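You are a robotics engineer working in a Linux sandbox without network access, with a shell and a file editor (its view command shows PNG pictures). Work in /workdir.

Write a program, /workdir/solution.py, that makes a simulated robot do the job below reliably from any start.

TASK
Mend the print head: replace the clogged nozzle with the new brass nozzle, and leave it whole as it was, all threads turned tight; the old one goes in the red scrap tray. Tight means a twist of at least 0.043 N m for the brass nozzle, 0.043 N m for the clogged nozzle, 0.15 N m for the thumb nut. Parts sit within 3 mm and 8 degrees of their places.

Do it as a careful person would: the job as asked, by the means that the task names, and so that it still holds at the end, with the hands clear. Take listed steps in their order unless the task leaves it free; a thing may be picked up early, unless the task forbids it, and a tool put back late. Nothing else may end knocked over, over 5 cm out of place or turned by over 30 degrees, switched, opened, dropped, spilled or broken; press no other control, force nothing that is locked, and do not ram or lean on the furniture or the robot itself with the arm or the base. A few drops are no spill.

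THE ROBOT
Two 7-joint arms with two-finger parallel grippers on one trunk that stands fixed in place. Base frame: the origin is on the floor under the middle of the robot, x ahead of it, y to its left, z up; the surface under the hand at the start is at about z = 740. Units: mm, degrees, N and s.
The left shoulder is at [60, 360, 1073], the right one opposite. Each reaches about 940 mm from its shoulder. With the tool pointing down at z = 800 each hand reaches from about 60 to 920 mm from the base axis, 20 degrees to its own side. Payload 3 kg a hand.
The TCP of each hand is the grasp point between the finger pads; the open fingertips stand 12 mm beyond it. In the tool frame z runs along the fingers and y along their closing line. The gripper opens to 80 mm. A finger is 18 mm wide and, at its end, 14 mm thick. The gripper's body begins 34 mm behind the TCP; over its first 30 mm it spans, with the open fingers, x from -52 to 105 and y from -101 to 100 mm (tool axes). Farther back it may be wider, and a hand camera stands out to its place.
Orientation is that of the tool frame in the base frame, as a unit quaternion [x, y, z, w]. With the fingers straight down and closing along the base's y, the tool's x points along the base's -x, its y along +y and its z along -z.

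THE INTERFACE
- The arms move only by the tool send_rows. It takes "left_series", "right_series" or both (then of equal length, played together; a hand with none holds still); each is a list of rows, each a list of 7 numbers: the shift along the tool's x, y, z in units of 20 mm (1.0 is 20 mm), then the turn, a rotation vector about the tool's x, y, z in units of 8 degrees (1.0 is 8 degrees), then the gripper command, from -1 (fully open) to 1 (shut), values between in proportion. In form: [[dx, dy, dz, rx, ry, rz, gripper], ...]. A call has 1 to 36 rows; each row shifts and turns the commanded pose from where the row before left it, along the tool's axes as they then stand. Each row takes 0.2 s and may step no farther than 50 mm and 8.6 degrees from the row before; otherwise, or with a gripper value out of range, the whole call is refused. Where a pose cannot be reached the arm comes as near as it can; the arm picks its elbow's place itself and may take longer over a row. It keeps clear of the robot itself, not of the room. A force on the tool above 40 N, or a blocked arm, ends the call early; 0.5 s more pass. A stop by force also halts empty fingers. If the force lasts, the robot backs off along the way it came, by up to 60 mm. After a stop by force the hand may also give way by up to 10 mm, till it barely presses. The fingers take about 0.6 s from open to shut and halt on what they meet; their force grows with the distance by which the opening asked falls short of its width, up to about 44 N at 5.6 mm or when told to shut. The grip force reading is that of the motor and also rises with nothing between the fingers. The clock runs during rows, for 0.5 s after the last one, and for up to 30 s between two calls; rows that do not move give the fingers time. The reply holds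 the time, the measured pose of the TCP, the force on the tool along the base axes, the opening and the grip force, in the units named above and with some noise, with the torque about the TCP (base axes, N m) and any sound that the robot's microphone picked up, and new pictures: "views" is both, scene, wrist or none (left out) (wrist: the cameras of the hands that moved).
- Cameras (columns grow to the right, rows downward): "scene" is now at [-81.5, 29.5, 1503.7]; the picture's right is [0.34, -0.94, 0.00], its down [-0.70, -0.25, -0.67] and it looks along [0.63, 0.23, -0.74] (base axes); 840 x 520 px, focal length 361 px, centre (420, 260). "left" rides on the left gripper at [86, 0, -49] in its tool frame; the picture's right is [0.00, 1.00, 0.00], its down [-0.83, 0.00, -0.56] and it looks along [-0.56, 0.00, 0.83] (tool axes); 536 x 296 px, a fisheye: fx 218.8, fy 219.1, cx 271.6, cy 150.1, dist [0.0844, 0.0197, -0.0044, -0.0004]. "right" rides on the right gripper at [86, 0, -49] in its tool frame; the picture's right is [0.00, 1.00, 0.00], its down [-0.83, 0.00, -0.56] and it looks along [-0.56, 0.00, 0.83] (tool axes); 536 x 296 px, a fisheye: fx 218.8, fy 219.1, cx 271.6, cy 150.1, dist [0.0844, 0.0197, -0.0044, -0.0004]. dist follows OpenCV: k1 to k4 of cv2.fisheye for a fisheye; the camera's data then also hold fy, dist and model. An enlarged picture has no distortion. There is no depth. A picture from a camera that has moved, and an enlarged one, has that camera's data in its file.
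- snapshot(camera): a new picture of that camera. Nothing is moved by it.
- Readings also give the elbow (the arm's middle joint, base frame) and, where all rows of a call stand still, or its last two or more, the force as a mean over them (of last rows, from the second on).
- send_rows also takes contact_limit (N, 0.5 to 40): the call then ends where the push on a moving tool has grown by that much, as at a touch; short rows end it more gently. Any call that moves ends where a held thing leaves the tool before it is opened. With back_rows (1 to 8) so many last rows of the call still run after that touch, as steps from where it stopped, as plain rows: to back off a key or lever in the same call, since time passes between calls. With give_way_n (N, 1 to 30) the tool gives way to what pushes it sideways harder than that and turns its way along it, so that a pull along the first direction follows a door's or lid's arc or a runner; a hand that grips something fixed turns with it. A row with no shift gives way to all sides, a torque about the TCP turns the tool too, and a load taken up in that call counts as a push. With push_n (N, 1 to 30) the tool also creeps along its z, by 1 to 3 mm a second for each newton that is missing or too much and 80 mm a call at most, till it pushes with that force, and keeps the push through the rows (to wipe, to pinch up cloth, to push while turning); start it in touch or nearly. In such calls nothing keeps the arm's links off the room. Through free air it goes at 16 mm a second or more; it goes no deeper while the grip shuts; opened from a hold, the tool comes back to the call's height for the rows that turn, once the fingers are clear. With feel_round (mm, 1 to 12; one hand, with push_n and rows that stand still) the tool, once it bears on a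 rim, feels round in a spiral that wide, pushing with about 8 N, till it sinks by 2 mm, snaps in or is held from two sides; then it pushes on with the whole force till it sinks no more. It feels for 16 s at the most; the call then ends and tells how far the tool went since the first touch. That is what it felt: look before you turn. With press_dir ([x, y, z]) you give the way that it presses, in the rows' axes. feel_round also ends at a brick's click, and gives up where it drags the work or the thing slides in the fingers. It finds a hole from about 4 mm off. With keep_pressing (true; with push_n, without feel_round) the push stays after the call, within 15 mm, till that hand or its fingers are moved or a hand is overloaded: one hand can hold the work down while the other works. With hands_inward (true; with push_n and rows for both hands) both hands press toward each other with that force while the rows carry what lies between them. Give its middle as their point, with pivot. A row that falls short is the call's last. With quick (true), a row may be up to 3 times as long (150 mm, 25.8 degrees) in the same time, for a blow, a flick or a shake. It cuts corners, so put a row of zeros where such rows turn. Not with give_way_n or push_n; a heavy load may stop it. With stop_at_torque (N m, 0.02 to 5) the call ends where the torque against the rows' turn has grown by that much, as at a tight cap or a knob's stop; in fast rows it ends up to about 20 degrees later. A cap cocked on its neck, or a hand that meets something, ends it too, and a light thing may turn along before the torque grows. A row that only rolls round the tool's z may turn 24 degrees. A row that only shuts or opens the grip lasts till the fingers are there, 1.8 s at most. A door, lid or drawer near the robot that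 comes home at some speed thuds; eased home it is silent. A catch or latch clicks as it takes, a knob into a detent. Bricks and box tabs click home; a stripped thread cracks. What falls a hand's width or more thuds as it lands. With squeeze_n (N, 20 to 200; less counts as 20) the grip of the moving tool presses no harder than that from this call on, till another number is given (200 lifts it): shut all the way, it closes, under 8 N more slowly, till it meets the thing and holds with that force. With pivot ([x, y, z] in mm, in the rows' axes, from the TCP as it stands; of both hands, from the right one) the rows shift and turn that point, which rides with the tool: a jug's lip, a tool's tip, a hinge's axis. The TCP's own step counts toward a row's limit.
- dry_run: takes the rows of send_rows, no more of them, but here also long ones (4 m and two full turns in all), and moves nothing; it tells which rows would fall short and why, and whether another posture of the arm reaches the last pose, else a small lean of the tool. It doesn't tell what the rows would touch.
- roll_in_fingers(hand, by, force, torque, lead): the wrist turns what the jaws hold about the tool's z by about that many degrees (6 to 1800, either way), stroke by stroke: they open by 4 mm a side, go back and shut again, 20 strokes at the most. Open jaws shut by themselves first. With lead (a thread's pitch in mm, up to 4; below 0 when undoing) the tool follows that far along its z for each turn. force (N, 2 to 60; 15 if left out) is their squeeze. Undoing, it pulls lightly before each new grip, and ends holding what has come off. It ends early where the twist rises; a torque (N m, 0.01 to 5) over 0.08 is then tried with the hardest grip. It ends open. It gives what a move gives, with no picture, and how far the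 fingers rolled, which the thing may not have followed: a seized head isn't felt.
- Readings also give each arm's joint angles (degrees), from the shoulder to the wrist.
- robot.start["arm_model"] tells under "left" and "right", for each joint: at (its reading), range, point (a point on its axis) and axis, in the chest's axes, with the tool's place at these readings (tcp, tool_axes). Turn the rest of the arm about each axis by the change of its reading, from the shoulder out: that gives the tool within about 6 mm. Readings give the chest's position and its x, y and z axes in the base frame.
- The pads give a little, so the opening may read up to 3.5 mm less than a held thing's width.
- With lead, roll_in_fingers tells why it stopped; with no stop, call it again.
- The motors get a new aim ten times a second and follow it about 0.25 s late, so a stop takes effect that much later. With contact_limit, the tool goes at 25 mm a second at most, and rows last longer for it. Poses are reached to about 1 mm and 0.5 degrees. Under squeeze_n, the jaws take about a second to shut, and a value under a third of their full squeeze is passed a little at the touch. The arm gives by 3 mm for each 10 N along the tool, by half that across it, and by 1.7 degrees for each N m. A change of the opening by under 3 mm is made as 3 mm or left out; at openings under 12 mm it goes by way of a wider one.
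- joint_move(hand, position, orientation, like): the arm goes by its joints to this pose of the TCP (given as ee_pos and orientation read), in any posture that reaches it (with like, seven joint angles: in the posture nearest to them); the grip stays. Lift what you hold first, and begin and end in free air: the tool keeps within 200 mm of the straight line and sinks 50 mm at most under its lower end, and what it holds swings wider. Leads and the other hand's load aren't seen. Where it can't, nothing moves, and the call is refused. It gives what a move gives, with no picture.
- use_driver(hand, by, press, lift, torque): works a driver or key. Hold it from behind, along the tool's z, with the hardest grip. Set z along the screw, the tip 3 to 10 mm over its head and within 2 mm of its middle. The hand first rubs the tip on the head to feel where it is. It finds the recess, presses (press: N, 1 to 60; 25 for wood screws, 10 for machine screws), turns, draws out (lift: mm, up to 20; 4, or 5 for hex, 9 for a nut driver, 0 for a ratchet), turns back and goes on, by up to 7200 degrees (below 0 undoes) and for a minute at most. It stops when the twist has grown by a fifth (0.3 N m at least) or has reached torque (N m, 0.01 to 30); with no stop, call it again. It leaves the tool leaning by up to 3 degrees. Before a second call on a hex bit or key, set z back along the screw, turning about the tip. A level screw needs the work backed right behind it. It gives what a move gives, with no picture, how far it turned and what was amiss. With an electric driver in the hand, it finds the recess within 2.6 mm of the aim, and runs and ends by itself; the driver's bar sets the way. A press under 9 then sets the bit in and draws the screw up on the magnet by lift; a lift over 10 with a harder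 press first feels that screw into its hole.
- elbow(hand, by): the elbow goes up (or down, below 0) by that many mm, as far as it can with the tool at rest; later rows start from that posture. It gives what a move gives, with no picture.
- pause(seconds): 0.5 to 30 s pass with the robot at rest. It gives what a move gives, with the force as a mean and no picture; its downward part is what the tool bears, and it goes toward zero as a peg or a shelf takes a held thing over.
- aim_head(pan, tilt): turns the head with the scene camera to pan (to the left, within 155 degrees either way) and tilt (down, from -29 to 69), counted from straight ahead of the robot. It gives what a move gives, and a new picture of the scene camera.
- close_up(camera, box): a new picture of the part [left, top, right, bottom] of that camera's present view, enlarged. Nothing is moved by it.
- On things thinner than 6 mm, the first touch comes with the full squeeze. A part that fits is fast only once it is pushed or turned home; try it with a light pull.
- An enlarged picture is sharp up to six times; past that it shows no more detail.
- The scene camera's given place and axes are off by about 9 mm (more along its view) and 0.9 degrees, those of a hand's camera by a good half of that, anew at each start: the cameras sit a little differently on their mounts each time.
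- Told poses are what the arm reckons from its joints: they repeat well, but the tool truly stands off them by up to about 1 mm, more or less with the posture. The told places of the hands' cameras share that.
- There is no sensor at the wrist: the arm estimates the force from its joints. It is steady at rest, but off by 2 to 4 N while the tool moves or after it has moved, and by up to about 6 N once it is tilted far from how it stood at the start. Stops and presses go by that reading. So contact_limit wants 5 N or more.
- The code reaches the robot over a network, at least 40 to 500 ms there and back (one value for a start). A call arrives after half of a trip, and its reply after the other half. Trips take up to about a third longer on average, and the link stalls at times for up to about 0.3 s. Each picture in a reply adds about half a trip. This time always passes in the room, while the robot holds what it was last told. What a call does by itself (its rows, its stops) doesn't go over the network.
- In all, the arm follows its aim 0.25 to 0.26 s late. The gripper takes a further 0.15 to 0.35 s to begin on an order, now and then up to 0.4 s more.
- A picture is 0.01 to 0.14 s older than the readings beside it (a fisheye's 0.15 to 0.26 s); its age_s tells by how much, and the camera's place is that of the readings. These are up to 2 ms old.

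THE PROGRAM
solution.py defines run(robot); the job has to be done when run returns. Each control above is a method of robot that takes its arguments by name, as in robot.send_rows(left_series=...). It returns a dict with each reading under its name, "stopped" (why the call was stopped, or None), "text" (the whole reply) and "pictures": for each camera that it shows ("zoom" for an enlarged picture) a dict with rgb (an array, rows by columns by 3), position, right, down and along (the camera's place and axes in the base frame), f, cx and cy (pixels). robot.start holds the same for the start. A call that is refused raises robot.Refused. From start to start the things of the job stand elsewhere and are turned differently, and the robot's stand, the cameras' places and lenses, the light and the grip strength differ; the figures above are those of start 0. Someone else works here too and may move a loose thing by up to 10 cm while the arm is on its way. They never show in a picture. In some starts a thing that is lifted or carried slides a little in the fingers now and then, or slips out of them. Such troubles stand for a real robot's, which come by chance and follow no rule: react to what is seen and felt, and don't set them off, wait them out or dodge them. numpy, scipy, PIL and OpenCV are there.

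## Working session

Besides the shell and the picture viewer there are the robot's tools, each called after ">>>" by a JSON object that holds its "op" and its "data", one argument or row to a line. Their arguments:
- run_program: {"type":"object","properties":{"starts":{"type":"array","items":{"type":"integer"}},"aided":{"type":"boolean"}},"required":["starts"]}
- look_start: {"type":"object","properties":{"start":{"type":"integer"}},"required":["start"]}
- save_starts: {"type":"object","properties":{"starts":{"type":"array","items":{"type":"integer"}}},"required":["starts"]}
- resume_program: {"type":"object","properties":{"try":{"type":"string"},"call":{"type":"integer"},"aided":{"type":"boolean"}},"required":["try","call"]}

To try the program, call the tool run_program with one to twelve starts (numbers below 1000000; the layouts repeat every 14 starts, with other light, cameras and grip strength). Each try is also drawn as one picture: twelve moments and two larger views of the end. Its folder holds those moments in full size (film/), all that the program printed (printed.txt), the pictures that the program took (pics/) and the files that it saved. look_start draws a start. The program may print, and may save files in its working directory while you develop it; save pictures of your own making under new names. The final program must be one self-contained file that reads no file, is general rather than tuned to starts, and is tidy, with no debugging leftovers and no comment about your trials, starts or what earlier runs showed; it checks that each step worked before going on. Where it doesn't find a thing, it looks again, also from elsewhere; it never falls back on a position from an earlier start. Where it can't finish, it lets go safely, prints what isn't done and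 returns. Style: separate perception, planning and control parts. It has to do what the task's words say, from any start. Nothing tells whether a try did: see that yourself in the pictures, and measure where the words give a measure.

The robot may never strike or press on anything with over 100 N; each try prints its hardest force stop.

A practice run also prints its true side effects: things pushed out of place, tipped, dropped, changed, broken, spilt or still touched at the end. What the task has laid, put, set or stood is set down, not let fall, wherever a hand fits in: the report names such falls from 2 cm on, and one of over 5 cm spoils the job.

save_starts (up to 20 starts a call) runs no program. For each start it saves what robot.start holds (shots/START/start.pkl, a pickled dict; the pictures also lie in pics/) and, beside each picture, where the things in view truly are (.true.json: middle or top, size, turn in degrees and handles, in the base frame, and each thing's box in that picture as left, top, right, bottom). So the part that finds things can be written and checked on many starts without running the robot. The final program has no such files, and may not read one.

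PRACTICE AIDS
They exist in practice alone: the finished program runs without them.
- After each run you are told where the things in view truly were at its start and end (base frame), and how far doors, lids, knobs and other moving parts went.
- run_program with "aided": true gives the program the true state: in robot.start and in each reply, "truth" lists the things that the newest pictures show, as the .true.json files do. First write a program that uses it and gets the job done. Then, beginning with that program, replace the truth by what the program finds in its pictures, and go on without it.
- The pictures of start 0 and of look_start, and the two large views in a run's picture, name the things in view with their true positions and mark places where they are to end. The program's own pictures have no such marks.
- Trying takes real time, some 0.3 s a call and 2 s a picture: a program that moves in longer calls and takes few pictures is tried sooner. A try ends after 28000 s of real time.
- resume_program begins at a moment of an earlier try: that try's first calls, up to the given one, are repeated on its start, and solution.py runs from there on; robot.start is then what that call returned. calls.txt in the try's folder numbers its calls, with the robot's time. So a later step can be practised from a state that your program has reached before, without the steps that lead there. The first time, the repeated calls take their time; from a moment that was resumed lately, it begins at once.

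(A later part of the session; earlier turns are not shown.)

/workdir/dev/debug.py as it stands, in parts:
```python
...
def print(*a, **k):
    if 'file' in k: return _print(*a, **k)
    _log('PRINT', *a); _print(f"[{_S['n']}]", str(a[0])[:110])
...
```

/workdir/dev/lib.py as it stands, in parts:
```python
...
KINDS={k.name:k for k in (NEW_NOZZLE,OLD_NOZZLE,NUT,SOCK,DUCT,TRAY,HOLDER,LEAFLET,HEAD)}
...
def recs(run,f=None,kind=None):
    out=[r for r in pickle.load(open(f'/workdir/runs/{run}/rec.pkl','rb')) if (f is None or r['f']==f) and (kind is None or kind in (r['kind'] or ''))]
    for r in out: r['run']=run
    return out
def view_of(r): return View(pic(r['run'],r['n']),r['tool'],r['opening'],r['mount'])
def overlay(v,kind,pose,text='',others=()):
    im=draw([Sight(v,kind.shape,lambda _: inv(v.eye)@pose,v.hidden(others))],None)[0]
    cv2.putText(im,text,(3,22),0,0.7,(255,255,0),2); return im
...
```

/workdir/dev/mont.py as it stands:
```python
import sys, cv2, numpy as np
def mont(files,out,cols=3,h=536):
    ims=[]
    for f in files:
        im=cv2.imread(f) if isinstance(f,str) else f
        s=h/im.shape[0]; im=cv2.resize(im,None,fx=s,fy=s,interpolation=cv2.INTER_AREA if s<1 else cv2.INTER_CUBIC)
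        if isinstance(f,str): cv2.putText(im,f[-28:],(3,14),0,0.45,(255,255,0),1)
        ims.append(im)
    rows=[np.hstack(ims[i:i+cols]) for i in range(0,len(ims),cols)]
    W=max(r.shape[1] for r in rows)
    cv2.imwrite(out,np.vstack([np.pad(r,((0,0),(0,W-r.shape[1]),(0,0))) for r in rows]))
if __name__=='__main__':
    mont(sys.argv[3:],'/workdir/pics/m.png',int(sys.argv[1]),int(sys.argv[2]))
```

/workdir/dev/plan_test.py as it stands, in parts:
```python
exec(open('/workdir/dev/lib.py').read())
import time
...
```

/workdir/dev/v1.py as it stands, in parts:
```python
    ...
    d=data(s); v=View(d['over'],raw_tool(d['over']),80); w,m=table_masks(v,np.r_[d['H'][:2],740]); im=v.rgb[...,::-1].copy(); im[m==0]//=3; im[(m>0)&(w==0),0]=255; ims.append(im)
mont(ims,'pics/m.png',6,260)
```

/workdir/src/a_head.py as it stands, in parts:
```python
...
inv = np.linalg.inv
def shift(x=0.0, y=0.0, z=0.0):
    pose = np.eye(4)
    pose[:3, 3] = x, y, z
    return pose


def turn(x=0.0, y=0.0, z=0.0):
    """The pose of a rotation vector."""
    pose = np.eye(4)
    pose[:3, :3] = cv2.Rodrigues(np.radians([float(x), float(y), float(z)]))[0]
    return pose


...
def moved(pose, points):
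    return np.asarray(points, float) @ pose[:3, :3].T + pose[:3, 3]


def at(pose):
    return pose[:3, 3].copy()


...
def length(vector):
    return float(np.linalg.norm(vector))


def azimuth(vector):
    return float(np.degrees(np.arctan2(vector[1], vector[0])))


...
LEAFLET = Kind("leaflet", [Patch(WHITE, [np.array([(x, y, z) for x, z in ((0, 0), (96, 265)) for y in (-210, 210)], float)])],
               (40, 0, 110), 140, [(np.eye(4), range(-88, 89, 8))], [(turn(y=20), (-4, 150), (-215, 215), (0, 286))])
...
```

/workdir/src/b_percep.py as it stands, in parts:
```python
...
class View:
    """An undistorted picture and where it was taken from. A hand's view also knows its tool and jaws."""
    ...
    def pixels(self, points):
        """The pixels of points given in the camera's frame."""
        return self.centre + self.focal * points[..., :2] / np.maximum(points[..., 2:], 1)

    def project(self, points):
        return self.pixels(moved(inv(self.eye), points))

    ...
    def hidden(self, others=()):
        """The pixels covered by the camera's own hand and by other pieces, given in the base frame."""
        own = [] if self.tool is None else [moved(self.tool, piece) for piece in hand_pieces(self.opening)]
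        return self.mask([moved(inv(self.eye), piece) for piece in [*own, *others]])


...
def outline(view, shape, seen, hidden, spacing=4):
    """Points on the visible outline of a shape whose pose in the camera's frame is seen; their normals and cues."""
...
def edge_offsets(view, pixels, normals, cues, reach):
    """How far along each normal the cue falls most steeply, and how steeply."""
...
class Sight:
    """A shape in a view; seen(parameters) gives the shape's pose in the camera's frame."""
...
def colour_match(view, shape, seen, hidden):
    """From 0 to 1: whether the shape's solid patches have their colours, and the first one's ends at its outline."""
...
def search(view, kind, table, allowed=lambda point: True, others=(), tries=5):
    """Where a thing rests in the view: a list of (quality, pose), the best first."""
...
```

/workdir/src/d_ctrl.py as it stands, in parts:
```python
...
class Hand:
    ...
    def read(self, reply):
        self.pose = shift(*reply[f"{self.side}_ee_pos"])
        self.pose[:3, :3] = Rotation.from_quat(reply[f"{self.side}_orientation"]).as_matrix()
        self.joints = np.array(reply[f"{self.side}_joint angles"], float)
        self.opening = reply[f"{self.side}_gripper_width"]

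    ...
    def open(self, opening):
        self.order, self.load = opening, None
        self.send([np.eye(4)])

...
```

```bash
cd /workdir; grep -v ' \. send' runs/015_start0/trace.txt | sed -n '1,200p' | cut -c1-200 | awk '$1>=60 && $1<=270' | grep -v 'choose' | head -120
```

```text
  64  159.7   . roll l 0 {'by': -1800, 'lead': -0.8, 'force': 20} [679.9 148.  869.3] s-69 l1 w 39.8 F [0.9 1.  1.7] [ 39  35 -22 103  18  45 118] {'fingers rolled': -831.0, 'strokes': 7}
  66  223.2   . roll l 0 {'by': -1800, 'lead': -0.8, 'force': 20} [680.2 148.  871.8] s-69 l0 w 38.7 F [0.5 0.1 0.5] [ 39  35 -23 102  18  46 119] {'fingers rolled': -720.0, 'strokes': 5}
  68  284.1   . roll l 0 {'by': -1800, 'lead': -0.8, 'force': 20} [680.1 148.5 878.6] s-69 l0 w 24.8 F [-0.6 -1.   0.3] [ 41  34 -24 102  19  47 119] {'stopped': 'it has come off its thread and is sti
  71  287.8   = in_hand pic72 nut [-0.1 -0.  23. ]z[   0    0 -100]y90 -> ([-0.1  0.  24.9]z[   0    0 -100]y90 0.62) 
  71  287.8      truth [680.0, 148.0, 885.0] yaw 20.0 tilt 0 mine [680.1 148.6 884.9] tilt 0.2 intool [ 0.5  0.4 16.2]
  71  287.8  > set_down left table_spots
  74  294.6   = in_hand pic75 nut [-0.1  0.  24.9]z[   0    0 -100]y90 -> ([-0.1  0.2 24.9]z[   0    0 -100]y92 0.72) 
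  74  294.6      truth [580.0, 19.0, 780.0] yaw -91.0 tilt 0 mine [579.7  19.7 780.5] tilt 0.1 intool [-0.3 -0.4 16.8]
  80  302.3   = lower left [580.3  19.6 763.2]z[   0    0 -100]y-178 -> 1.99 
  82  305.4  = set_down  -> True 
  82  305.4 > take_off duct
  82  305.4  > pull_off left duct
  82  305.4   > reach_seat left duct
  90  319.4    = lower left [680.1 100.  853.3]z[   0    0 -100]y90 -> -0.11 
  97  327.4   = in_hand pic98 duct [ 0.3 -0.  15. ]z[   0    0 -100]y0 -> ([ 0.3  0.4 15. ]z[   0   -1 -100]y1 0.81) 
  97  327.4      truth [680.0, 103.0, 877.0] yaw -90.0 tilt 1 mine [680.5 103.5 877.6] tilt 0.4 intool [ 2.9 -0.1  7.3]
  97  327.4  > set_down left table_spots
 100  335.0   = in_hand pic101 duct [ 0.3  0.4 15. ]z[   0   -1 -100]y1 -> ([ 0.3  0.5 15. ]z[   0   -1 -100]y1 0.86) 
 100  335.0      truth [777.0, 439.0, 780.0] yaw 0.0 tilt 1 mine [776.6 439.6 779.8] tilt 0.5 intool [ 3.  -0.2  6.5]
 104  341.1   = lower left [779.8 439.9 753.3]z[   0   -1 -100]y-179 -> 1.40 
 106  344.2  = set_down  -> True 
 106  344.2 > take_off sock
 106  344.2  > pull_off left sock
 106  344.2   > reach_seat left sock
 118  361.2    = lower left [680.1 100.  849.8]z[   0    0 -100]y135 -> -0.11 
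 125  369.8   = in_hand pic126 sock [-0.4  0.1 22.4]z[   0   -1 -100]y45 -> ([-0.4  0.4 22.4]z[   0   -1 -100]y45 0.69) 
 125  369.8      truth [681.0, 100.0, 880.0] yaw -90.0 tilt 0 mine [681.  100.3 880.2] tilt 0.0 intool [-0.7  0.1 10.6]
 125  369.8  > set_down left table_spots
 128  374.6   = in_hand pic129 sock [-0.4  0.4 22.4]z[   0   -1 -100]y45 -> ([-0.4  0.5 22.4]z[   0   -1 -100]y45 0.61) 
 128  374.6      truth [579.0, 200.0, 784.0] yaw -60.0 tilt 0 mine [579.6 200.2 783.7] tilt 0.1 intool [ 0.1  0.1 10.1]
 134  382.5   = lower left [579.4 199.7 760.7]z[   0   -1 -100]y165 -> 1.30 
 136  385.5  = set_down  -> True 
 136  385.5 > take_off clogged
 136  385.5  > pull_off left clogged
 136  385.5   > reach_seat left clogged
 148  400.5    = lower left [680.1 100.  855.1]z[   0    0 -100]y165 -> -0.41 
 153  468.3   . roll l 0 {'by': -1800, 'lead': -0.8, 'force': 20} [679.8 100.1 857.3] s-74 l-0 w 20.8 F [ 1.1 -0.9 -2. ] [ 40  38 -19  98  16  46 119] {'fingers rolled': -840.0, 'strokes': 6}
 154  525.4   . roll l 0 {'by': -1800, 'lead': -0.8, 'force': 20} [680.5 100.2 865.6] s-73 l-0 w 11.8 F [0.9 0.8 0.1] [ 46  39 -26  98  22  48 117] {'stopped': 'it has come off its thread and is still
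 157  529.6   = in_hand pic158 clogged [-0.3 -0.  34.5]z[   0    0 -100]y75 -> ([-0.3 -0.  37. ]z[   0    0 -100]y75 0.46) 
 157  529.6      truth [680.0, 100.0, 878.0] yaw 26.0 tilt 0 mine [680.1 100.7 878.6] tilt 0.2 intool [ 0.2  0.4 19.1]
 157  529.6  > scrap 
 157  529.6   > set_down left <lambda> .
 157  529.6    > swing_over left <c3.2 [675.8 295.1 775.5] s-150 l35 w25 q[0,51,2,79,16,81,24]>
 159  537.6     . join l 0 {'position': '..', 'like': '..', 'orientation': '..'} [ 537.9  309.4 1039.5] s-150 l35 w 11.5 F [1.4 2.2 1.3] [  1   9  -2 111  16  92  25] 
 166  544.9    = in_hand pic167 clogged [-0.3 -0.  37. ]z[   0    0 -100]y75 -> ([-0.3 -0.1 37. ]z[   0    1 -100]y75 0.18) 
 166  544.9       truth [666.0, 290.0, 792.0] yaw -53.0 tilt 35 mine [666.2 290.  791.4] tilt 35.0 intool [ 0.   0.1 18.2]
 166  544.9    > locate left tray
 167  544.9       located [669.3 292.7 739.7]z[  0   0 100]y121 truth [669.0, 293.0, 751.0] -59.0 0
 172  552.3    = lower left [675.2 296.  774. ]z[-50 -29 -82]y-150 -> 1.11 
 174  555.3   = set_down  -> True 
 174  555.3   > locate left clogged
 175  555.3    = search pic176 clogged 743.81 is_about .. 2 -> ((0.58 [655.5 284.3 750.3]z[86 51  0]y7) (0.09 [697.7 307.  750.3]z[-90 -44   0]y-152)) 
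 175  555.3       truth [670.0, 293.0, 751.0] yaw -59.0 tilt 90 mine [671.4 293.7 750.3] tilt 90.0 
 175  555.3      located [655.5 284.3 750.3]z[86 51  0]y7 truth [670.0, 293.0, 751.0] -59.0 90
 175  555.3 > put_on brass
 175  555.3  > pick left brass mounting_grips
 175  555.3  = pick  -> False 
 175  555.3  > pick_anyhow brass (left right)
 175  555.3   > pick left brass any_grips
 177  562.0    > locate left brass
 178  562.0     = search pic179 brass 739.81 is_about .. 2 -> ((0.48 [560.2 107.  746.3]z[82 57  0]y-155) (0.00 [599.8 136.  746.4]z[-79 -61   0]y25)) 
 178  562.0        truth [575.0, 117.0, 746.0] yaw -143.0 tilt 90 mine [575.3 117.6 746.3] tilt 90.0 
 178  562.0       located [560.1 107.  746.4]z[82 57  0]y-177 truth [575.0, 117.0, 746.0] -143.0 90
 181  566.5    > locate left brass
 182  566.5     = search pic183 brass 739.81 is_about .. 2 -> ((0.51 [560.1 106.8 746.3]z[82 57  0]y40) (0.00 [599.3 136.3 746.3]z[-78 -63   0]y-169)) 
 182  566.5        truth [575.0, 117.0, 746.0] yaw -143.0 tilt 90 mine [575.3 117.4 746.3] tilt 90.0 
 182  566.5       located [560.1 106.8 746.3]z[82 57  0]y40 truth [575.0, 117.0, 746.0] -143.0 90
 184  570.5    = lower left [579.6 120.4 753.6]z[ 14  10 -98]y-145 -> 0.60 
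 186  573.6   = pick  -> True 
 186  573.6  = pick_anyhow  -> left 
 186  573.6  > set_down left table_spots
 190  577.7   = in_hand pic191 brass [24.6 -0.2  3.6]z[-99   1  17]y-0 -> ([24.6  1.   3.6]z[-98  -4  17]y3 0.41) 
 190  577.7      truth [575.0, 97.0, 780.0] yaw 57.0 tilt 100 mine [574.9  97.8 779.6] tilt 100.0 intool [ 6.7 -0.5  6.4]
 196  586.2   = lower left [580.5 100.1 753.2]z[   0    0 -100]y-150 -> 1.23 
 198  589.3  = set_down  -> True 
 198  589.3  > locate left brass
 199  589.3   = search pic200 brass 739.81 is_about .. 2 -> ((0.46 [556.6  89.7 746.4]z[86 51  0]y-177) (0.00 [598.7 114.6 746.4]z[-86 -51   0]y63)) 
 199  589.3      truth [572.0, 98.0, 747.0] yaw 121.0 tilt 90 mine [572.5  99.1 746.4] tilt 90.0 
 199  589.3     located [556.6  89.7 746.4]z[86 51  0]y-177 truth [572.0, 98.0, 747.0] 121.0 90
 199  589.3  > pick left brass mounting_grips
 199  589.3  = pick  -> False 
 199  589.3  > pick_anyhow brass (left right)
 199  589.3   > pick left brass any_grips
 201  592.5    > locate left brass
 202  592.5     = search pic203 brass 739.81 is_about .. 2 -> ((0.46 [556.3  89.3 746.4]z[86 51  0]y-141) (0.00 [598.5 114.3 746.4]z[-86 -50   0]y23)) 
 202  592.5        truth [572.0, 98.0, 747.0] yaw 121.0 tilt 90 mine [572.2  98.8 746.4] tilt 90.0 
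 202  592.5       located [555.7  90.2 746.5]z[88 48  0]y-180 truth [572.0, 98.0, 747.0] 121.0 90
 208  599.9    = lower left [577.2 101.9 752.2]z[   0    0 -100]y-151 -> 0.29 
 210  603.0   = pick  -> True 
 210  603.0  = pick_anyhow  -> left 
 210  603.0  > set_down left table_spots
 214  606.5   = in_hand pic215 brass [24.6  0.2  6.2]z[-100   -1    0]y77 -> ([24.6 -0.1  6.2]z[-100    2    0]y76 0.49) 
 214  606.5      truth [575.0, 96.0, 778.0] yaw 121.0 tilt 90 mine [574.7  96.6 778.6] tilt 90.1 intool [ 6.2 -0.5  6.8]
 220  615.0   = lower left [580.4  99.7 751. ]z[   0    0 -100]y-150 -> 1.64 
 222  618.3  = set_down  -> True 
 222  618.3  > locate left brass
 223  618.3   = search pic224 brass 739.81 is_about .. 2 -> ((0.49 [558.7  87.6 746.4]z[87 49  0]y-153) (0.00 [601.1 112.5 746.4]z[-85 -52   0]y-17)) 
 223  618.3      truth [575.0, 96.0, 746.0] yaw 121.0 tilt 90 mine [574.8  96.7 746.4] tilt 90.0 
 223  618.3     located [558.7  87.6 746.4]z[87 49  0]y133 truth [575.0, 96.0, 746.0] 121.0 90
 223  618.3  > pick left brass mounting_grips
 223  618.3  = pick  -> False 
 223  618.3  > pick_anyhow brass (left right)
 223  618.3   > pick left brass any_grips
 225  621.5    > locate left brass
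 226  621.5     = search pic227 brass 739.81 is_about .. 2 -> ((0.50 [559.1  87.5 746.3]z[87 49  0]y-134) (0.00 [601.4 112.1 746.4]z[-85 -52   0]y-8)) 
 226  621.5        truth [575.0, 96.0, 746.0] yaw 121.0 tilt 90 mine [575.2  96.6 746.3] tilt 90.0 
 226  621.5       located [559.   87.5 746.4]z[87 49  0]y134 truth [575.0, 96.0, 746.0] 121.0 90
 232  629.0    = lower left [580.4  99.4 752.2]z[   0    0 -100]y-151 -> 0.09 
 234  632.1   = pick  -> True 
 234  632.1  = pick_anyhow  -> left 
 234  632.1  > set_down left table_spots
 237  634.9   = in_hand pic238 brass [24.4  0.1  5.7]z[-100    0    0]y56 -> ([24.4  0.7  5.7]z[-100   -1    0]y56 0.35) 
 237  634.9      truth [575.0, 97.0, 778.0] yaw 118.0 tilt 90 mine [574.8  97.  778.3] tilt 90.2 intool [5.7 0.3 6.1]
 239  640.0   = lower left [580.   99.8 750.7]z[   0    0 -100]y-150 -> 1.49 
 241  643.3  = set_down  -> True 
 241  643.3  > locate left brass
 242  643.3   = search pic243 brass 739.81 is_about .. 2 -> ((0.47 [560.3  87.9 746.4]z[87 49  0]y-156) (0.00 [602.8 112.2 746.4]z[-87 -50   0]y-104)) 
 242  643.3      truth [575.0, 97.0, 746.0] yaw 119.0 tilt 90 mine [576.4  97.  746.4] tilt 90.0 
 242  643.3     located [560.3  87.9 746.4]z[87 49  0]y-156 truth [575.0, 97.0, 746.0] 119.0 90
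 242  643.3  > pick left brass mounting_grips
```

```bash
cd /workdir && grep -n -i "stopped" runs/015_start0/trace.txt | grep -v "contact_limit\|roll" | cut -c1-330; grep -n -i "force" runs/015_start0/trace.txt | grep -v roll | cut -c1-330 | head; echo; echo START12; awk '$1<=16 || ($1>=92 && $1<=108)' runs/015_start12/trace.txt | cut -c1-260
```

```text
950: 518  983.7    . send l 1 {'squeeze_n': 200.0} [578.4  99.4 752.5] s-152 l0 w 14.7 F [-0.2 -2.2 -0.7]  {'stopped': 'stopped in row 1 (left hand): the force on the tool passed its limit at 40 N (the readings are from after the stop); the commanded pose is now the measured one', 'stopped in row 1 (left hand)': 'the force on th
1239: 661 1159.8    . send l 1 {'squeeze_n': 200.0} [578.3  98.6 752.3] s-153 l-0 w 19.1 F [ 0.8 -0.3  2.3]  {'stopped': 'stopped in row 1 (left hand): the force on the tool passed its limit at 40 N (the readings are from after the stop); the commanded pose is now the measured one', 'stopped in row 1 (left hand)': 'the force on 
195: 134  382.5    . send l 5 {'contact_limit': 6.0} [579.2 200.  762. ] s165 l-0 w 22.1 F [ 0.2 -1.6  1.2]  {'stopped': "stopped in row 5 (left hand): the force on the tool changed by as much as was asked; the commanded pose now lies on the row's line, as far along as the tool got", 'stopped in row 5 (left hand)': "the force on
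300: 196  586.2    . send l 5 {'contact_limit': 6.0} [580.5  99.5 754.4] s-150 l0 w 11.5 F [0.4 0.6 0.8]  {'stopped': "stopped in row 5 (left hand): the force on the tool changed by as much as was asked; the commanded pose now lies on the row's line, as far along as the tool got", 'stopped in row 5 (left hand)': "the force on th
438: 265  671.0    . send l 5 {'contact_limit': 6.0} [579.6 100.1 752.3] s-150 l0 w 11.8 F [0.3 0.7 0.8]  {'stopped': "stopped in row 5 (left hand): the force on the tool changed by as much as was asked; the commanded pose now lies on the row's line, as far along as the tool got", 'stopped in row 5 (left hand)': "the force on th
584: 338  760.4    . send l 5 {'contact_limit': 6.0} [580.1  99.4 752.2] s-150 l-0 w 11.7 F [1.1 0.3 0.7]  {'stopped': "stopped in row 5 (left hand): the force on the tool changed by as much as was asked; the commanded pose now lies on the row's line, as far along as the tool got", 'stopped in row 5 (left hand)': "the force on t
634: 365  792.4    . send l 4 {'contact_limit': 6.0} [579.7  99.6 752.4] s-150 l0 w 11.7 F [ 0.7  0.4 -1. ]  {'stopped': "stopped in row 4 (left hand): the force on the tool changed by as much as was asked; the commanded pose now lies on the row's line, as far along as the tool got", 'stopped in row 4 (left hand)': "the force on
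663: 374  805.4     . send l 5 {'contact_limit': 6.0} [580.6 100.8 752.4] s-152 l0 w 27.8 F [ 2.3 -1.4  0.7]  {'stopped': "stopped in row 5 (left hand): the force on the tool changed by as much as was asked; the commanded pose now lies on the row's line, as far along as the tool got", 'stopped in row 5 (left hand)': "the force o
681: 385  820.4    . send l 5 {'contact_limit': 6.0} [580.2  99.6 752.5] s-150 l0 w 11.8 F [-0.2 -0.3  1.4]  {'stopped': "stopped in row 5 (left hand): the force on the tool changed by as much as was asked; the commanded pose now lies on the row's line, as far along as the tool got", 'stopped in row 5 (left hand)': "the force on
770: 428  874.6    . send l 5 {'contact_limit': 6.0} [579.9  99.6 752.3] s-150 l-0 w 11.8 F [ 0.8 -0.4  1.3]  {'stopped': "stopped in row 5 (left hand): the force on the tool changed by as much as was asked; the commanded pose now lies on the row's line, as far along as the tool got", 'stopped in row 5 (left hand)': "the force o
870: 478  935.4    . send l 5 {'contact_limit': 6.0} [579.7  99.9 752.2] s-150 l-0 w 11.5 F [-0.4 -1.4  0.1]  {'stopped': "stopped in row 5 (left hand): the force on the tool changed by as much as was asked; the commanded pose now lies on the row's line, as far along as the tool got", 'stopped in row 5 (left hand)': "the force o
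920: 505  968.1    . send l 4 {'contact_limit': 6.0} [579.6  99.1 752.5] s-150 l0 w 11.8 F [1.3 0.2 0.1]  {'stopped': "stopped in row 4 (left hand): the force on the tool changed by as much as was asked; the commanded pose now lies on the row's line, as far along as the tool got", 'stopped in row 4 (left hand)': "the force on th

START12
   0    0.0 > find_head 
   0    0.0  > park left
   0    0.0   = choose left -> <c0.4 [ 330.   359.9 1099.9] s-180 l0 w80 q[0,-55,0,159,0,76,0]> 
   1    3.0   . send l 12  [ 329.9  360.2 1099.3] s-180 l-0 w 80.0 F [ 1.9 -1.7 -2. ]  
   2    4.1   . send l 2  [ 330.1  360.2 1099.6] s-180 l0 w 80.0 F [ 1.5 -1.7 -1. ]  
   2    4.1  > park right
   2    4.1   = choose right -> <c0.5 [ 329.8 -360.1 1099.9] s-180 l0 w80 q[0,-55,0,159,0,76,0]> 
   3    7.4   . send r 13  [ 329.9 -359.7 1099.5] s180 l-0 w 80.0 F [0.1 1.3 2. ] [  6 -55  -5 159  -4  76   5] 
   4    8.5   . send r 2  [ 329.9 -359.4 1099.7] s180 l-0 w 80.0 F [-0.3  1.3  1.9]  
   6    9.7  = search pic7 head 740.00 -> ((0.65 [713.6 -42.8 740. ]z[  0   0 100]y89) (0.05 [893.2 -60.1 740. ]z[  0   0 100]y-98) (0.03 [888.8 -60.4 740. ]z[  0   0 100]y102) (0.00 [713.9 -39.6 740. ]z[  0   0 100]y-91)) 
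   6    9.7  > set_head [713.6 -42.8 740. ]z[  0   0 100]y89
   6    9.7  = effort <<run_path>.Chain object at 0x7f3409faa510> [  7.7 -55.1  -6.4 159.2  -5.4  75.8   5.6] -> 2.10 
   6    9.7  = effort <<run_path>.Chain object at 0x7f340a068a50> [  6.4 -55.1  -5.1 159.3  -4.5  75.7   4.6] -> 2.10 
   6    9.7 > measure_head 
   6    9.7  > calibrate left
   6    9.7   = choose left -> <c0.4 [ 653.6  -41.5 1025. ] s179 l0 w80 q[32,33,3,78,-2,69,34]> 
   7   16.4   . send l 24  [ 652.1  -43.5 1025.7] s179 l-0 w 80.0 F [-0.9 -0.1  0. ] [26 33 12 78 -7 69 37] 
   8   17.3   . send l 1  [ 652.9  -41.  1025. ] s179 l0 w 80.0 F [ 0.2 -1.6 -2.3]  
   9   18.4   . send l 2  [ 652.8  -40.9 1024.2] s179 l0 w 80.0 F [-0.7 -1.6 -1.7]  
  10   18.4   = calibrate_on_pads pic11 -> ([-1.3  4.  -0.8 -0.1  0.   0. ] 0.92) 
  10   18.4  = choose left -> <c0.1 [ 653.6  -41.5 1025. ] s179 l0 w80 q[31,33,4,78,-2,69,34]> 
  11   19.9  . send l 2  [ 654.1  -41.7 1025.3] s179 l0 w 80.0 F [ 0.7  0.8 -0.8]  
  12   21.0  . send l 2  [ 654.1  -41.6 1025.5] s179 l0 w 80.0 F [ 0.6  0.8 -0.6]  
  13   21.0  = search pic14 head 739.98 -> ((0.16 [736.2 -50.3 740. ]z[  0   0 100]y97) (0.00 [729.1 -50.6 740. ]z[  0   0 100]y-90)) 
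  13   21.0 ! measure_head Setback("the hand's camera does not make out the print head")
  13   21.0 PRINT Setback: the hand's camera does not make out the print head
  13   21.0 > back_off 
  13   21.0 > measure_head 
  13   21.0  = choose left -> <c0.1 [ 653.6  -41.5 1025. ] s179 l0 w80 q[31,33,4,78,-2,69,34]> 
  14   22.7  . send l 2  [ 653.5  -41.  1024.7] s179 l-0 w 80.0 F [ 0.3 -1.4 -0.4]  
  15   23.5  . send l 1  [ 653.6  -41.9 1025.1] s179 l0 w 80.0 F [-2.  -0.3 -1.6]  
  16   24.4  . send l 1  [ 653.6  -41.9 1025. ] s179 l-0 w 80.0 F [-1.5 -1.7 -0.5]  
  92  292.3   . send l 1 {'squeeze_n': 200.0} [730.5  -1.3 878.5] s-100 l1 w 24.4 F [-2.9 -0.4  0.4]  
  93  294.6   . send l 8  [730.3  -1.1 901.2] s-100 l1 w 24.4 F [ 0.3 -0.1 -3.4]  
  94  294.6   = in_hand pic95 nut [ 0.9  0.  23.6]z[  -1    0 -100]y-0 -> ([ 0.9 -0.1 23.6]z[  -1    0 -100]y1 0.52) 
  94  294.6      truth [730.0, -1.0, 885.0] yaw 79.0 tilt 0 mine [730.2  -2.1 886.1] tilt 1.1 intool [-0.2  0.3 16.2]
  94  294.6  > set_down left table_spots
  94  294.6   = choose left () -> <c3.0 [630.8   9.8 764.3] s-179 l-0 w37 q[29,43,3,98,-4,39,35]> 
  95  300.2   . send l 19  [631.    9.7 796.2] s-179 l-0 w 24.4 F [-1.6 -1.3 -0.5] [30 43  2 98 -2 39 34] 
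  96  301.1   . send l 1  [630.9   9.8 796. ] s-179 l-0 w 24.4 F [-0.7  0.4 -1.2]  
  97  302.1   . send l 2  [630.9   9.8 796. ] s-179 l-0 w 24.4 F [-0.8  0.4 -1.1]  
  98  302.1   = in_hand pic99 nut [ 0.9 -0.1 23.6]z[  -1    0 -100]y1 -> ([ 0.9  0.1 23.6]z[  -1    0 -100]y2 0.58) 
  98  302.1      truth [631.0, 10.0, 780.0] yaw -1.0 tilt 1 mine [630.2   9.9 780.9] tilt 0.2 intool [-0.   0.2 16. ]
  98  302.1   = choose left () -> <c2.6 [630.8   9.7 764.3] s-178 l-0 w37 q[30,43,1,98,-2,39,34]> 
  99  304.0   . send l 1  [630.4   9.8 797.2] s-178 l-0 w 24.4 F [-1.1 -1.5 -1. ]  
 100  304.9   . send l 1  [630.5   9.9 795.2] s-178 l-0 w 24.4 F [ 0.3 -1.3 -1.5]  
 101  305.8   . send l 1  [631.6   9.8 796.5] s-178 l-0 w 24.4 F [-0.7 -0.9 -3.4]  
 102  306.6   . send l 1  [630.5   9.7 796.4] s-178 l-0 w 24.4 F [-0.4 -1.2 -4.1]  
 103  308.3    . send l 8 {'contact_limit': 6.0} [630.7   9.8 785.2] s-178 l-0 w 24.4 F [-0.2 -0.2  0.1]  {'stopped': "stopped in row 5 (left hand): the force on the tool changed by as much as was asked; the commanded pose now lies on the row's line, as far al
 103  308.3   = lower left [630.8   9.7 762.8]z[   1    0 -100]y-178 -> 22.40 
 103  308.3  ! set_down Setback('something is in the way of the thumb nut')
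 103  308.3 ! take_off Setback('something is in the way of the thumb nut')
 103  308.3 PRINT Setback: something is in the way of the thumb nut
 103  308.3 > back_off 
 104  310.2  . send l 6  [630.3   9.3 820.9] s-178 l-0 w 24.4 F [ 0.   0.3 -2.7]  
 104  310.2 > take_off nut
 104  310.2  > set_down left table_spots
 104  310.2   = choose left () -> <c2.6 [630.8   9.7 764.3] s-178 l-0 w37 q[30,43,1,98,-2,39,34]> 
 105  311.8   . send l 2  [631.2   9.5 795.4] s-179 l-0 w 24.4 F [-1.9  0.5 -1.2]  
 106  312.6   . send l 1  [630.1   9.4 796.8] s-178 l-0 w 24.4 F [-1.6  0.   0.3]  
 107  313.5   . send l 1  [631.5  10.  795.8] s-178 l-0 w 24.4 F [-0.7  0.  -0.9]  
 108  314.4   . send l 1  [630.4  10.4 796.4] s-179 l-0 w 24.4 F [-0.8 -0.4 -2.2]  
```

```bash
cd /workdir && awk '$1>=100 && $1<=111' runs/015_start5/trace.txt | cut -c1-220; grep -h "search.*\(leaflet\|holder\|tray\|head\)" runs/015_start{0,4,5,12}/trace.txt | cut -c1-170
```

```text
 100  310.4    . send l 1  [779.3  50.8 886. ] s90 l0 w 62.1 F [0.  0.9 0.9]  
 101  311.1    . send l 1  [780.3  50.1 886.1] s90 l-0 w 62.1 F [ 0.3 -0.2 -0.3]  
 102  313.1     . send l 7 {'contact_limit': 6.0} [779.3  50.1 858.9] s90 l0 w 62.1 F [0.4 1.1 0.4]  
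 103  314.7     . send l 5 {'contact_limit': 6.0} [780.2  49.8 853.8] s90 l-0 w 62.1 F [1.5 0.3 1.9]  
 103  314.7    = lower left [780.   50.2 854.1]z[   0    0 -100]y90 -> -0.31 
 104  315.5    . send l 1  [780.2  49.9 853.9] s90 l-0 w 62.1 F [1.4 0.4 1.8]  
 105  316.3    . send l 1  [779.8  50.9 854.2] s90 l-0 w 62.1 F [-0.5  0.6  0.4]  
 106  317.1    . send l 1  [779.9  49.8 854.3] s90 l0 w 62.1 F [ 0.2  0.5 -0.2]  
 107  317.8    . send l 1  [779.9  49.9 854.5] s90 l0 w 62.1 F [ 1.5  1.3 -0.4]  
 108  319.5   . send l 1 {'squeeze_n': 200.0} [779.8  50.  854.4] s90 l0 w 48.9 F [ 1.5  1.3 -0.5]  
 109  322.3   . send l 11  [779.7  50.4 884.8] s90 l0 w 48.9 F [-0.5 -0.6 -1.2]  
 110  322.3   = in_hand pic111 duct [ 0.1 -0.  15.8]z[   0    1 -100]y0 -> ([ 0.1 -0.4 15.8]z[   0    1 -100]y-0 0.55) 
 110  322.3      truth [780.0, 54.0, 877.0] yaw -90.0 tilt 1 mine [779.4  53.8 877.3] tilt 0.1 intool [3.6 0.3 7.8]
 110  322.3  > set_down left table_spots
 110  322.3   = choose left () -> None 
 110  322.3  = set_down  -> False 
 110  322.3 ! take_off Setback('there is no room for the fan duct')
 110  322.3 PRINT Setback: there is no room for the fan duct
 110  322.3 > back_off 
 111  324.5  . send l 6  [779.3  50.6 919.8] s90 l0 w 48.9 F [ 1.3  1.2 -0.5]  
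 111  324.5 > take_off duct
 111  324.5  > set_down left table_spots
 111  324.5   = choose left () -> None 
 111  324.5  = set_down  -> False 
 111  324.5 ! take_off Setback('there is no room for the fan duct')
 111  324.5 PRINT Setback: there is no room for the fan duct
 111  324.5 > back_off 
   9   11.8  = search pic10 head 740.00 -> ((0.75 [684.5  90.8 740. ]z[  0   0 100]y90) (0.01 [759.1 -19.7 740. ]z[  0   0 100]y105) (0.00 [752.7 -17.5 740. ]z[  0   0 10
  19   24.6  = search pic20 head 740.04 -> ((0.67 [678.5  99.2 740.1]z[  0   0 100]y90) (0.01 [780.5  -3.9 740. ]z[  0   0 100]y132) (0.00 [755.3   3.8 740. ]z[  0   0 10
  22   27.5   = search pic23 leaflet 740.13 is_about () -> ((0.68 [779.9 106.4 740.1]z[  0   0 100]y1) (0.66 [779.9 104.2 740.1]z[  0   0 100]y1)) 
  22   27.5   = search pic23 holder 740.13 is_about .. -> ((0.75 [680.8 -69.3 740.1]z[  0   0 100]y90) (0.72 [680.5 -73.7 740.1]z[  0   0 100]y92) (0.49 [ 762.7 -170.6  7
  39   61.1    = search pic40 tray 739.81 <lambda> .. 2 -> ((0.61 [669.8 291.7 739.9]z[  0   0 100]y121) (0.61 [669.8 291.7 739.9]z[  0   0 100]y121) (0.61 [669.8 291.7 7
  12   15.3  = search pic13 head 740.00 -> ((0.72 [750.9  51.3 740. ]z[  0   0 100]y89) (0.21 [750.6  51.6 740. ]z[  0   0 100]y-91) (0.01 [959.9 -82.8 740. ]z[  0   0 10
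  26   34.1  = search pic27 head 740.02 -> ((0.70 [730.6  48.5 740.1]z[  0   0 100]y90) (0.52 [730.5  48.5 740.1]z[  0   0 100]y-90) (0.01 [921.6 141.1 740. ]z[  0   0 10
  30   38.4   = search pic31 leaflet 740.13 is_about () -> ((0.90 [984.2  28.9 740.1]z[  0   0 100]y-4) (0.88 [984.3  29.4 740.1]z[  0   0 100]y-4)) 
  30   38.4   = search pic31 holder 740.13 is_about .. -> ((0.72 [ 732.1 -124.1  740.1]z[  0   0 100]y91) (0.72 [ 732.2 -124.2  740.1]z[  0   0 100]y92) (0.48 [ 814.1 -22
  53   80.6    = search pic54 tray 740.50 <lambda> .. 2 -> ((0.78 [851.3 -50.5 740.7]z[  0   0 100]y-12) (0.78 [851.3 -50.5 740.7]z[  0   0 100]y-12)) 
  10   12.4  = search pic11 head 740.00 -> ((0.65 [755.6  39.6 740. ]z[  0   0 100]y89) (0.17 [ 886.1 -158.6  740. ]z[  0   0 100]y121) (0.08 [ 887.4 -156.3  740. ]z[  0 
  24   29.6  = search pic25 head 739.98 -> ((0.68 [781.2  51.9 739.9]z[  0   0 100]y90) (0.00 [781.2  51.9 739.9]z[  0   0 100]y-90)) 
  27   32.2   = search pic28 leaflet 739.91 is_about () -> ((0.84 [931.9 -53.4 739.9]z[  0   0 100]y17) (0.83 [931.9 -53.3 739.9]z[  0   0 100]y16)) 
  27   32.2   = search pic28 holder 739.91 is_about .. -> ((0.72 [ 784.1 -116.3  739.9]z[  0   0 100]y91) (0.68 [ 783.3 -116.9  739.9]z[  0   0 100]y94) (0.47 [ 866.  -21
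  51   70.1    = search pic52 tray 740.61 <lambda> .. 2 -> ((0.73 [764.1 279.6 740.8]z[  0   0 100]y75) (0.73 [764.1 279.6 740.8]z[  0   0 100]y75)) 
   6    9.7  = search pic7 head 740.00 -> ((0.65 [713.6 -42.8 740. ]z[  0   0 100]y89) (0.05 [893.2 -60.1 740. ]z[  0   0 100]y-98) (0.03 [888.8 -60.4 740. ]z[  0   0 100
  13   21.0  = search pic14 head 739.98 -> ((0.16 [736.2 -50.3 740. ]z[  0   0 100]y97) (0.00 [729.1 -50.6 740. ]z[  0   0 100]y-90)) 
  20   27.3  = search pic21 head 739.98 -> ((0.66 [729.1 -50.3 740.1]z[  0   0 100]y90) (0.00 [729.7 -50.2 740. ]z[  0   0 100]y-79)) 
  27   33.5   = search pic28 leaflet 740.08 is_about () -> () 
  27   33.5   = search pic28 holder 740.08 is_about .. -> ((0.75 [ 730.9 -223.5  740.1]z[  0   0 100]y92) (0.68 [ 730.6 -219.   740.1]z[  0   0 100]y93) (0.22 [ 812.  -31
  49   71.0    = search pic50 tray 740.67 <lambda> .. 2 -> ((0.50 [691.6 145.9 740.6]z[  0   0 100]y113) (0.49 [691.6 145.9 740.6]z[  0   0 100]y113)) 
```

```bash
cd /workdir && awk '($1>=515 && $1<=519) || ($1>=658 && $1<=662)' runs/015_start0/trace.txt | grep send | cut -c1-130; head -5 runs/015_start0/calls.txt; cat > dev/v3.py <<'E'
exec(open('/workdir/dev/lib.py').read())
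ims=[]
def parts(v,k,pose):
    seen=inv(v.eye)@pose; h=v.hidden()
    s=Sight(v,k.shape,lambda _:seen,h); out=[]
    p,n,c=outline(v,k.shape,seen,h); px=v.pixels(moved(seen,p)); o,st=edge_offsets(v,px,n,c,3); ok=(abs(o)<1.6)&(st>0.07)
    return f'{ok.mean():.2f} c{colour_match(v,k.shape,seen,h):.2f}'
def crop(im,v,pose,k,r=110):
    c=v.project(moved(pose,(0,0,18))).astype(int); im=cv2.copyMakeBorder(im,r,r,r,r,0); return im[c[1]:c[1]+2*r,c[0]:c[0]+2*r].copy()
for run,f,kind,idx in [('015_start0','search','brass',0),('015_start0','search','brass',2),('015_start0','in_hand','brass',0),('015_start4','in_hand','brass',-1),('015_start12','search','brass',0),('015_start0','in_hand','clog',0),('015_start0','in_hand','clog',1),('015_start0','search','clog',0)]:
    r=recs(run,f,kind)[idx]; v=view_of(r); k=KINDS[r['kind']]; pose=r['res'][0][1] if f=='search' else v.tool@r['res'][0]
    im=crop(overlay(v,k,pose),v,pose,k,140 if f=='in_hand' else 110); im=cv2.resize(im,(390,390)); cv2.putText(im,parts(v,k,pose),(3,22),0,0.7,(255,255,0),2); ims.append(im)
mont(ims,'pics/m.png',4,390)
E
python dev/v3.py
```

```text
 515  978.7    . send l 1  [578.4 100.6 783.9] s-152 l-0 w 27.8 F [-1.  -1.7  0.1]  
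 516  980.7     . send l 7 {'contact_limit': 6.0} [579.4  99.8 758.4] s-152 l-0 w 27.8 F [ 0.1 -0.7  0.3]  
 517  982.6     . send l 6 {'contact_limit': 6.0} [579.4  99.7 752.3] s-152 l-0 w 27.8 F [ 0.2 -0.6  1.1]  
 518  983.7    . send l 1 {'squeeze_n': 200.0} [578.4  99.4 752.5] s-152 l0 w 14.7 F [-0.2 -2.2 -0.7]  {'stopped': 'stopped in row
 519  985.5    . send l 6  [579.   98.9 784.1] s-152 l0 w 11.5 F [-0.5 -0.3  1.1]  
 658 1155.1    . send l 1  [578.8  98.9 784.2] s-153 l0 w 27.8 F [ 1.2  0.7 -0.1]  
 659 1157.1     . send l 7 {'contact_limit': 6.0} [579.5  99.1 757.2] s-153 l0 w 27.8 F [-0.6 -0.9  0.4]  
 660 1158.8     . send l 5 {'contact_limit': 6.0} [578.6  98.6 752.3] s-153 l-0 w 27.8 F [-0.2 -1.5  1.6]  
 661 1159.8    . send l 1 {'squeeze_n': 200.0} [578.3  98.6 752.3] s-153 l-0 w 19.1 F [ 0.8 -0.3  2.3]  {'stopped': 'stopped in ro
 662 1161.7    . send l 6  [578.6  99.  784.2] s-153 l-0 w 11.5 F [ 0.3 -1.1  1. ]  
1 2.2 s send_rows
2 3.0 s send_rows
3 3.9 s send_rows
4 4.7 s send_rows
5 5.8 s send_rows
```

View /workdir/pics/m.png

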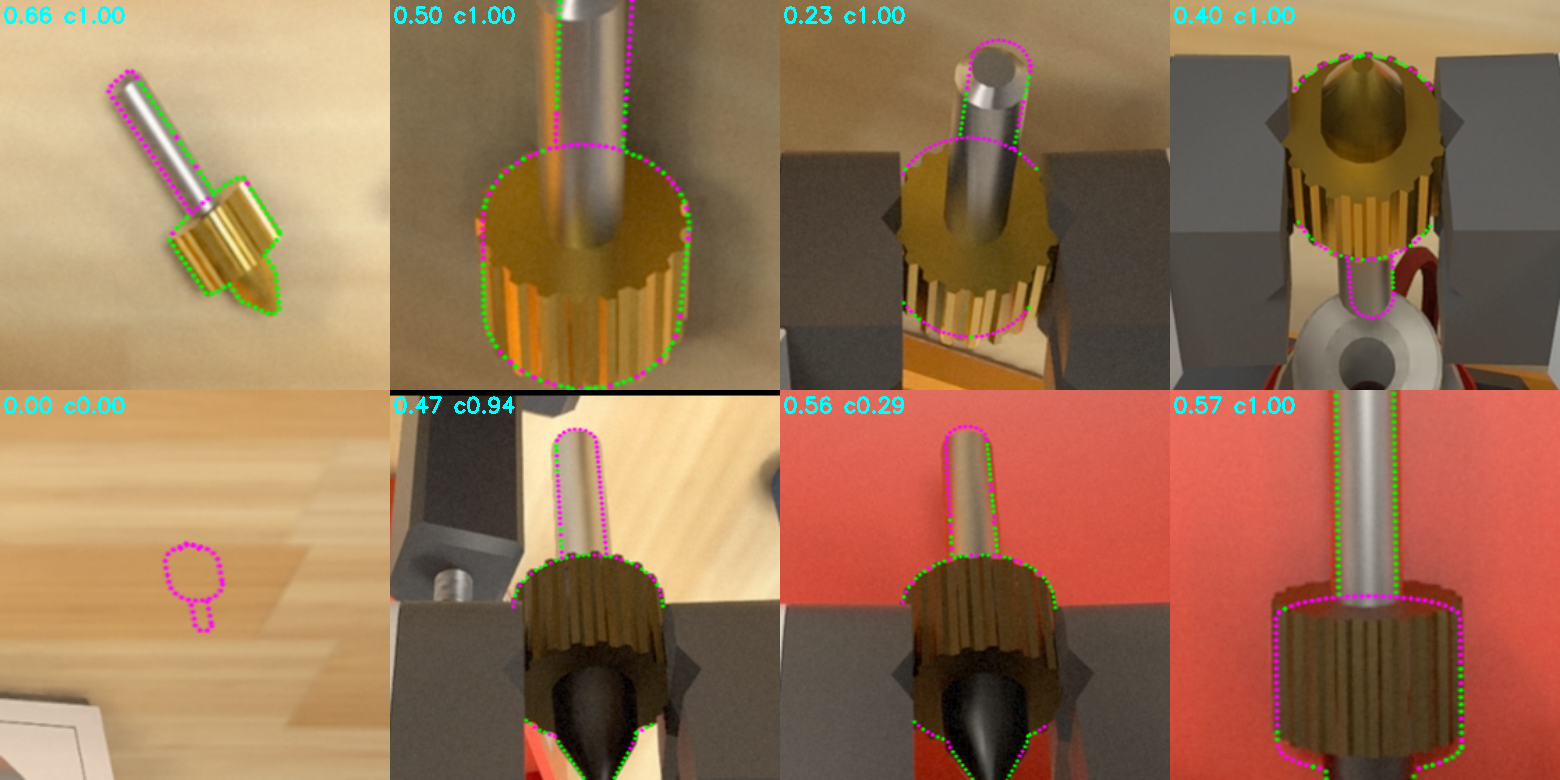

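```bash
cd /workdir && cat > dev/v4.py <<'E'
exec(open('/workdir/dev/lib.py').read())
import time
ims=[]
for run in ['014_start8','015_start0','015_start4','015_start5','015_start12']:
    f=sorted(glob.glob(f'runs/{run}/pics/*_scene.png'))[-1]; p=json.load(open(f[:-4]+'.json')); p={k:np.array(v) if isinstance(v,list) else v for k,v in p.items()}; p['rgb']=cv2.imread(f)[...,::-1].copy()
    v=View(p); hs=recs(run,'search','head'); H0=hs[0]['res'][0][1]; H1=hs[-1]['res'][0][1]
    t=time.time(); hits=search(v,LEAFLET,740,lambda q: length(q-at(H0))<480,tries=3)
    L=recs(run,'search','leaflet')[0]['res']
    print(run,[(round(q,2),at(H1@inv(H0)@P).round(),round(azimuth((H1@inv(H0)@P)[:3,0]))) for q,P in hits[:3]],'hand',[(round(q,2),at(P).round(),round(azimuth(P[:3,0]))) for q,P in L[:1]],round(time.time()-t,1))
    ims.append(overlay(v,LEAFLET,hits[0][1])[60:400,200:700] if hits else v.rgb[60:400,200:700,::-1])
mont(ims,'pics/m.png',3,340)
E
python dev/v4.py
```

```text
014_start8 [(np.float64(0.51), array([946., 122., 739.]), -9), (np.float64(0.51), array([946., 122., 739.]), -9)] hand [(np.float64(0.86), array([892., 131., 740.]), -9)] 0.1
015_start0 [(np.float64(0.53), array([841.,  99., 740.]), 1), (np.float64(0.52), array([841.,  99., 740.]), 1)] hand [(np.float64(0.68), array([780., 106., 740.]), 1)] 0.1
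015_start4 [] hand [(np.float64(0.9), array([984.,  29., 740.]), -4)] 0.0
015_start5 [(np.float64(0.62), array([969., -40., 740.]), 15), (np.float64(0.62), array([969., -40., 740.]), 15)] hand [(np.float64(0.84), array([932., -53., 740.]), 17)] 0.1
015_start12 [(np.float64(0.61), array([1007.,   49.,  739.]), -7), (np.float64(0.61), array([1008.,   49.,  739.]), -7)] hand [] 0.1
```

View /workdir/pics/m.png

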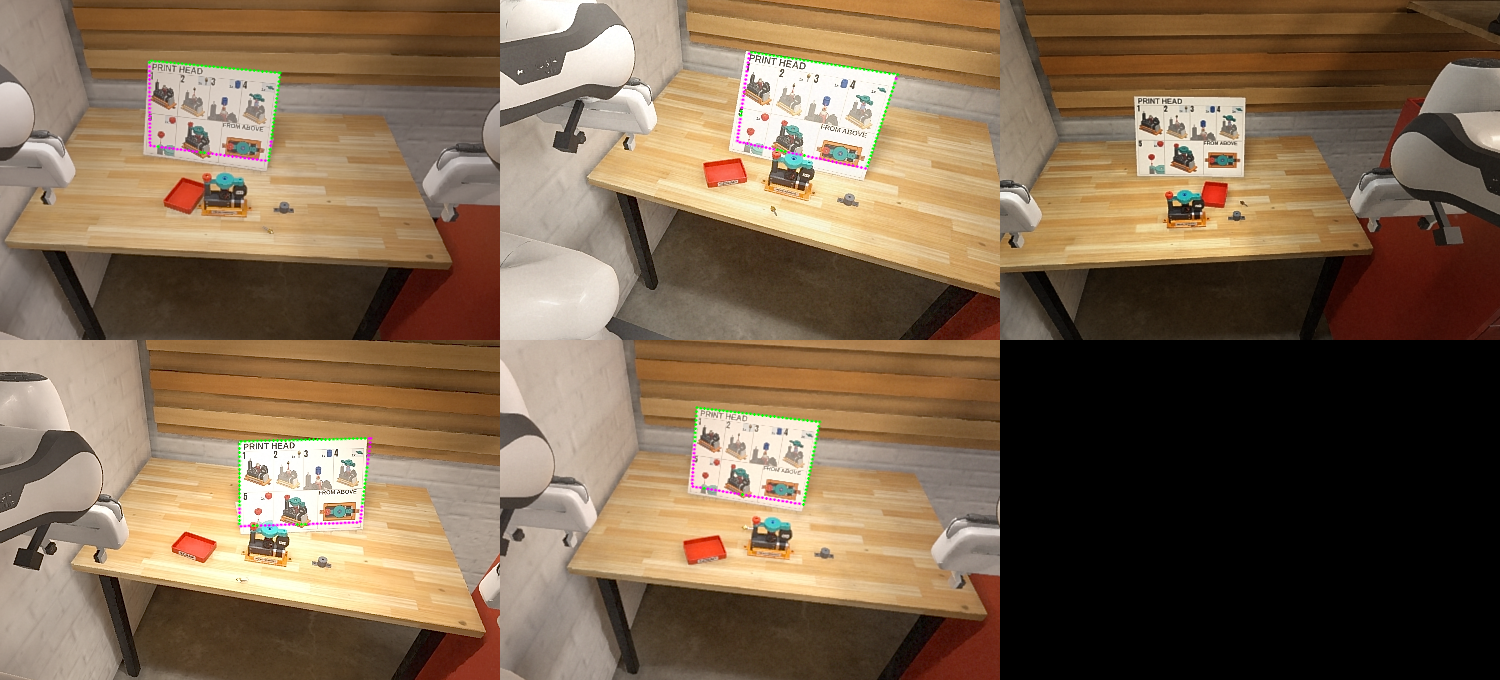

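```bash
cd /workdir && cat > dev/v5.py <<'E'
exec(open('/workdir/dev/lib.py').read())
from scipy.optimize import least_squares
C={'014_start8':[(149,61),(281,72),(143,154),(272,171)],'015_start4':[(134,97),(246,98),(137,177),(244,178)],'015_start12':[(197,68),(320,82),(188,154),(304,171)]}
for run,c in C.items():
    f=sorted(glob.glob(f'runs/{run}/pics/*_scene.png'))[-1]; p=json.load(open(f[:-4]+'.json')); p={k:np.array(v) if isinstance(v,list) else v for k,v in p.items()}; p['rgb']=cv2.imread(f)[...,::-1].copy()
    v=View(p); hs=recs(run,'search','head'); H0=hs[0]['res'][0][1]; H1=hs[-1]['res'][0][1]
    c=np.array(c)+(200,60)
    def res(x):
        T=shift(x[0],x[1],740)@turn(z=x[2]); w,d,h=x[3:]
        return (v.project(moved(T,[(d,w/2,h),(d,-w/2,h),(0,w/2,0),(0,-w/2,0)]))-c).ravel()
    r=least_squares(res,[900,0,0,420,96,265]); print(run,r.x.round(),r.fun.round(1),at(H1@inv(H0)@shift(r.x[0],r.x[1],740)).round())
E
python dev/v5.py; python - <<'E'
import json,glob
for f in glob.glob('/workdir/shots/*/pics/*.true.json'):
    for t in json.load(open(f))['things']:
        if 'leaf' in t['name']: print(f[15:],{k:t[k] for k in t if k!='box'}); break
E
```

```text
014_start8 [906. 129.  -6. 435. 170. 255.] [-0.1  0.2  1.7  0.  -0.1  1.  -1.7 -1.2] [892. 124. 739.]
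015_start4 [1003.   38.   -5.  434.  153.  271.] [-0.   0.1 -0.1 -0.1  0.  -0.1  0.1  0.1] [983.  38. 740.]
015_start12 [947.  52.  -7. 423. 153. 258.] [-0.   0.5  0.2 -0.5  0.  -0.3 -0.2  0.2] [960.  49. 739.]
5/pics/000_scene.true.json {'name': 'leaflet', 'centre': [1018.0, -30.0, 873.0], 'size': [420.0, 193.0, 265.0], 'yaw': -74.0, 'tilt': 0, 'foot_top_z': [740.0, 1005.0]}
5/pics/000_right.true.json {'name': 'leaflet', 'centre': [1018.0, -30.0, 873.0], 'size': [420.0, 193.0, 265.0], 'yaw': -74.0, 'tilt': 0, 'foot_top_z': [740.0, 1005.0]}
5/pics/000_left.true.json {'name': 'leaflet', 'centre': [1018.0, -30.0, 873.0], 'size': [420.0, 193.0, 265.0], 'yaw': -74.0, 'tilt': 0, 'foot_top_z': [740.0, 1005.0]}
13/pics/000_scene.true.json {'name': 'leaflet', 'centre': [870.0, 63.0, 873.0], 'size': [420.0, 193.0, 265.0], 'yaw': -101.0, 'tilt': 0, 'foot_top_z': [740.0, 1005.0]}
13/pics/000_right.true.json {'name': 'leaflet', 'centre': [870.0, 63.0, 873.0], 'size': [420.0, 193.0, 265.0], 'yaw': -101.0, 'tilt': 0, 'foot_top_z': [740.0, 1005.0]}
13/pics/000_left.true.json {'name': 'leaflet', 'centre': [870.0, 63.0, 873.0], 'size': [420.0, 193.0, 265.0], 'yaw': -101.0, 'tilt': 0, 'foot_top_z': [740.0, 1005.0]}
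```

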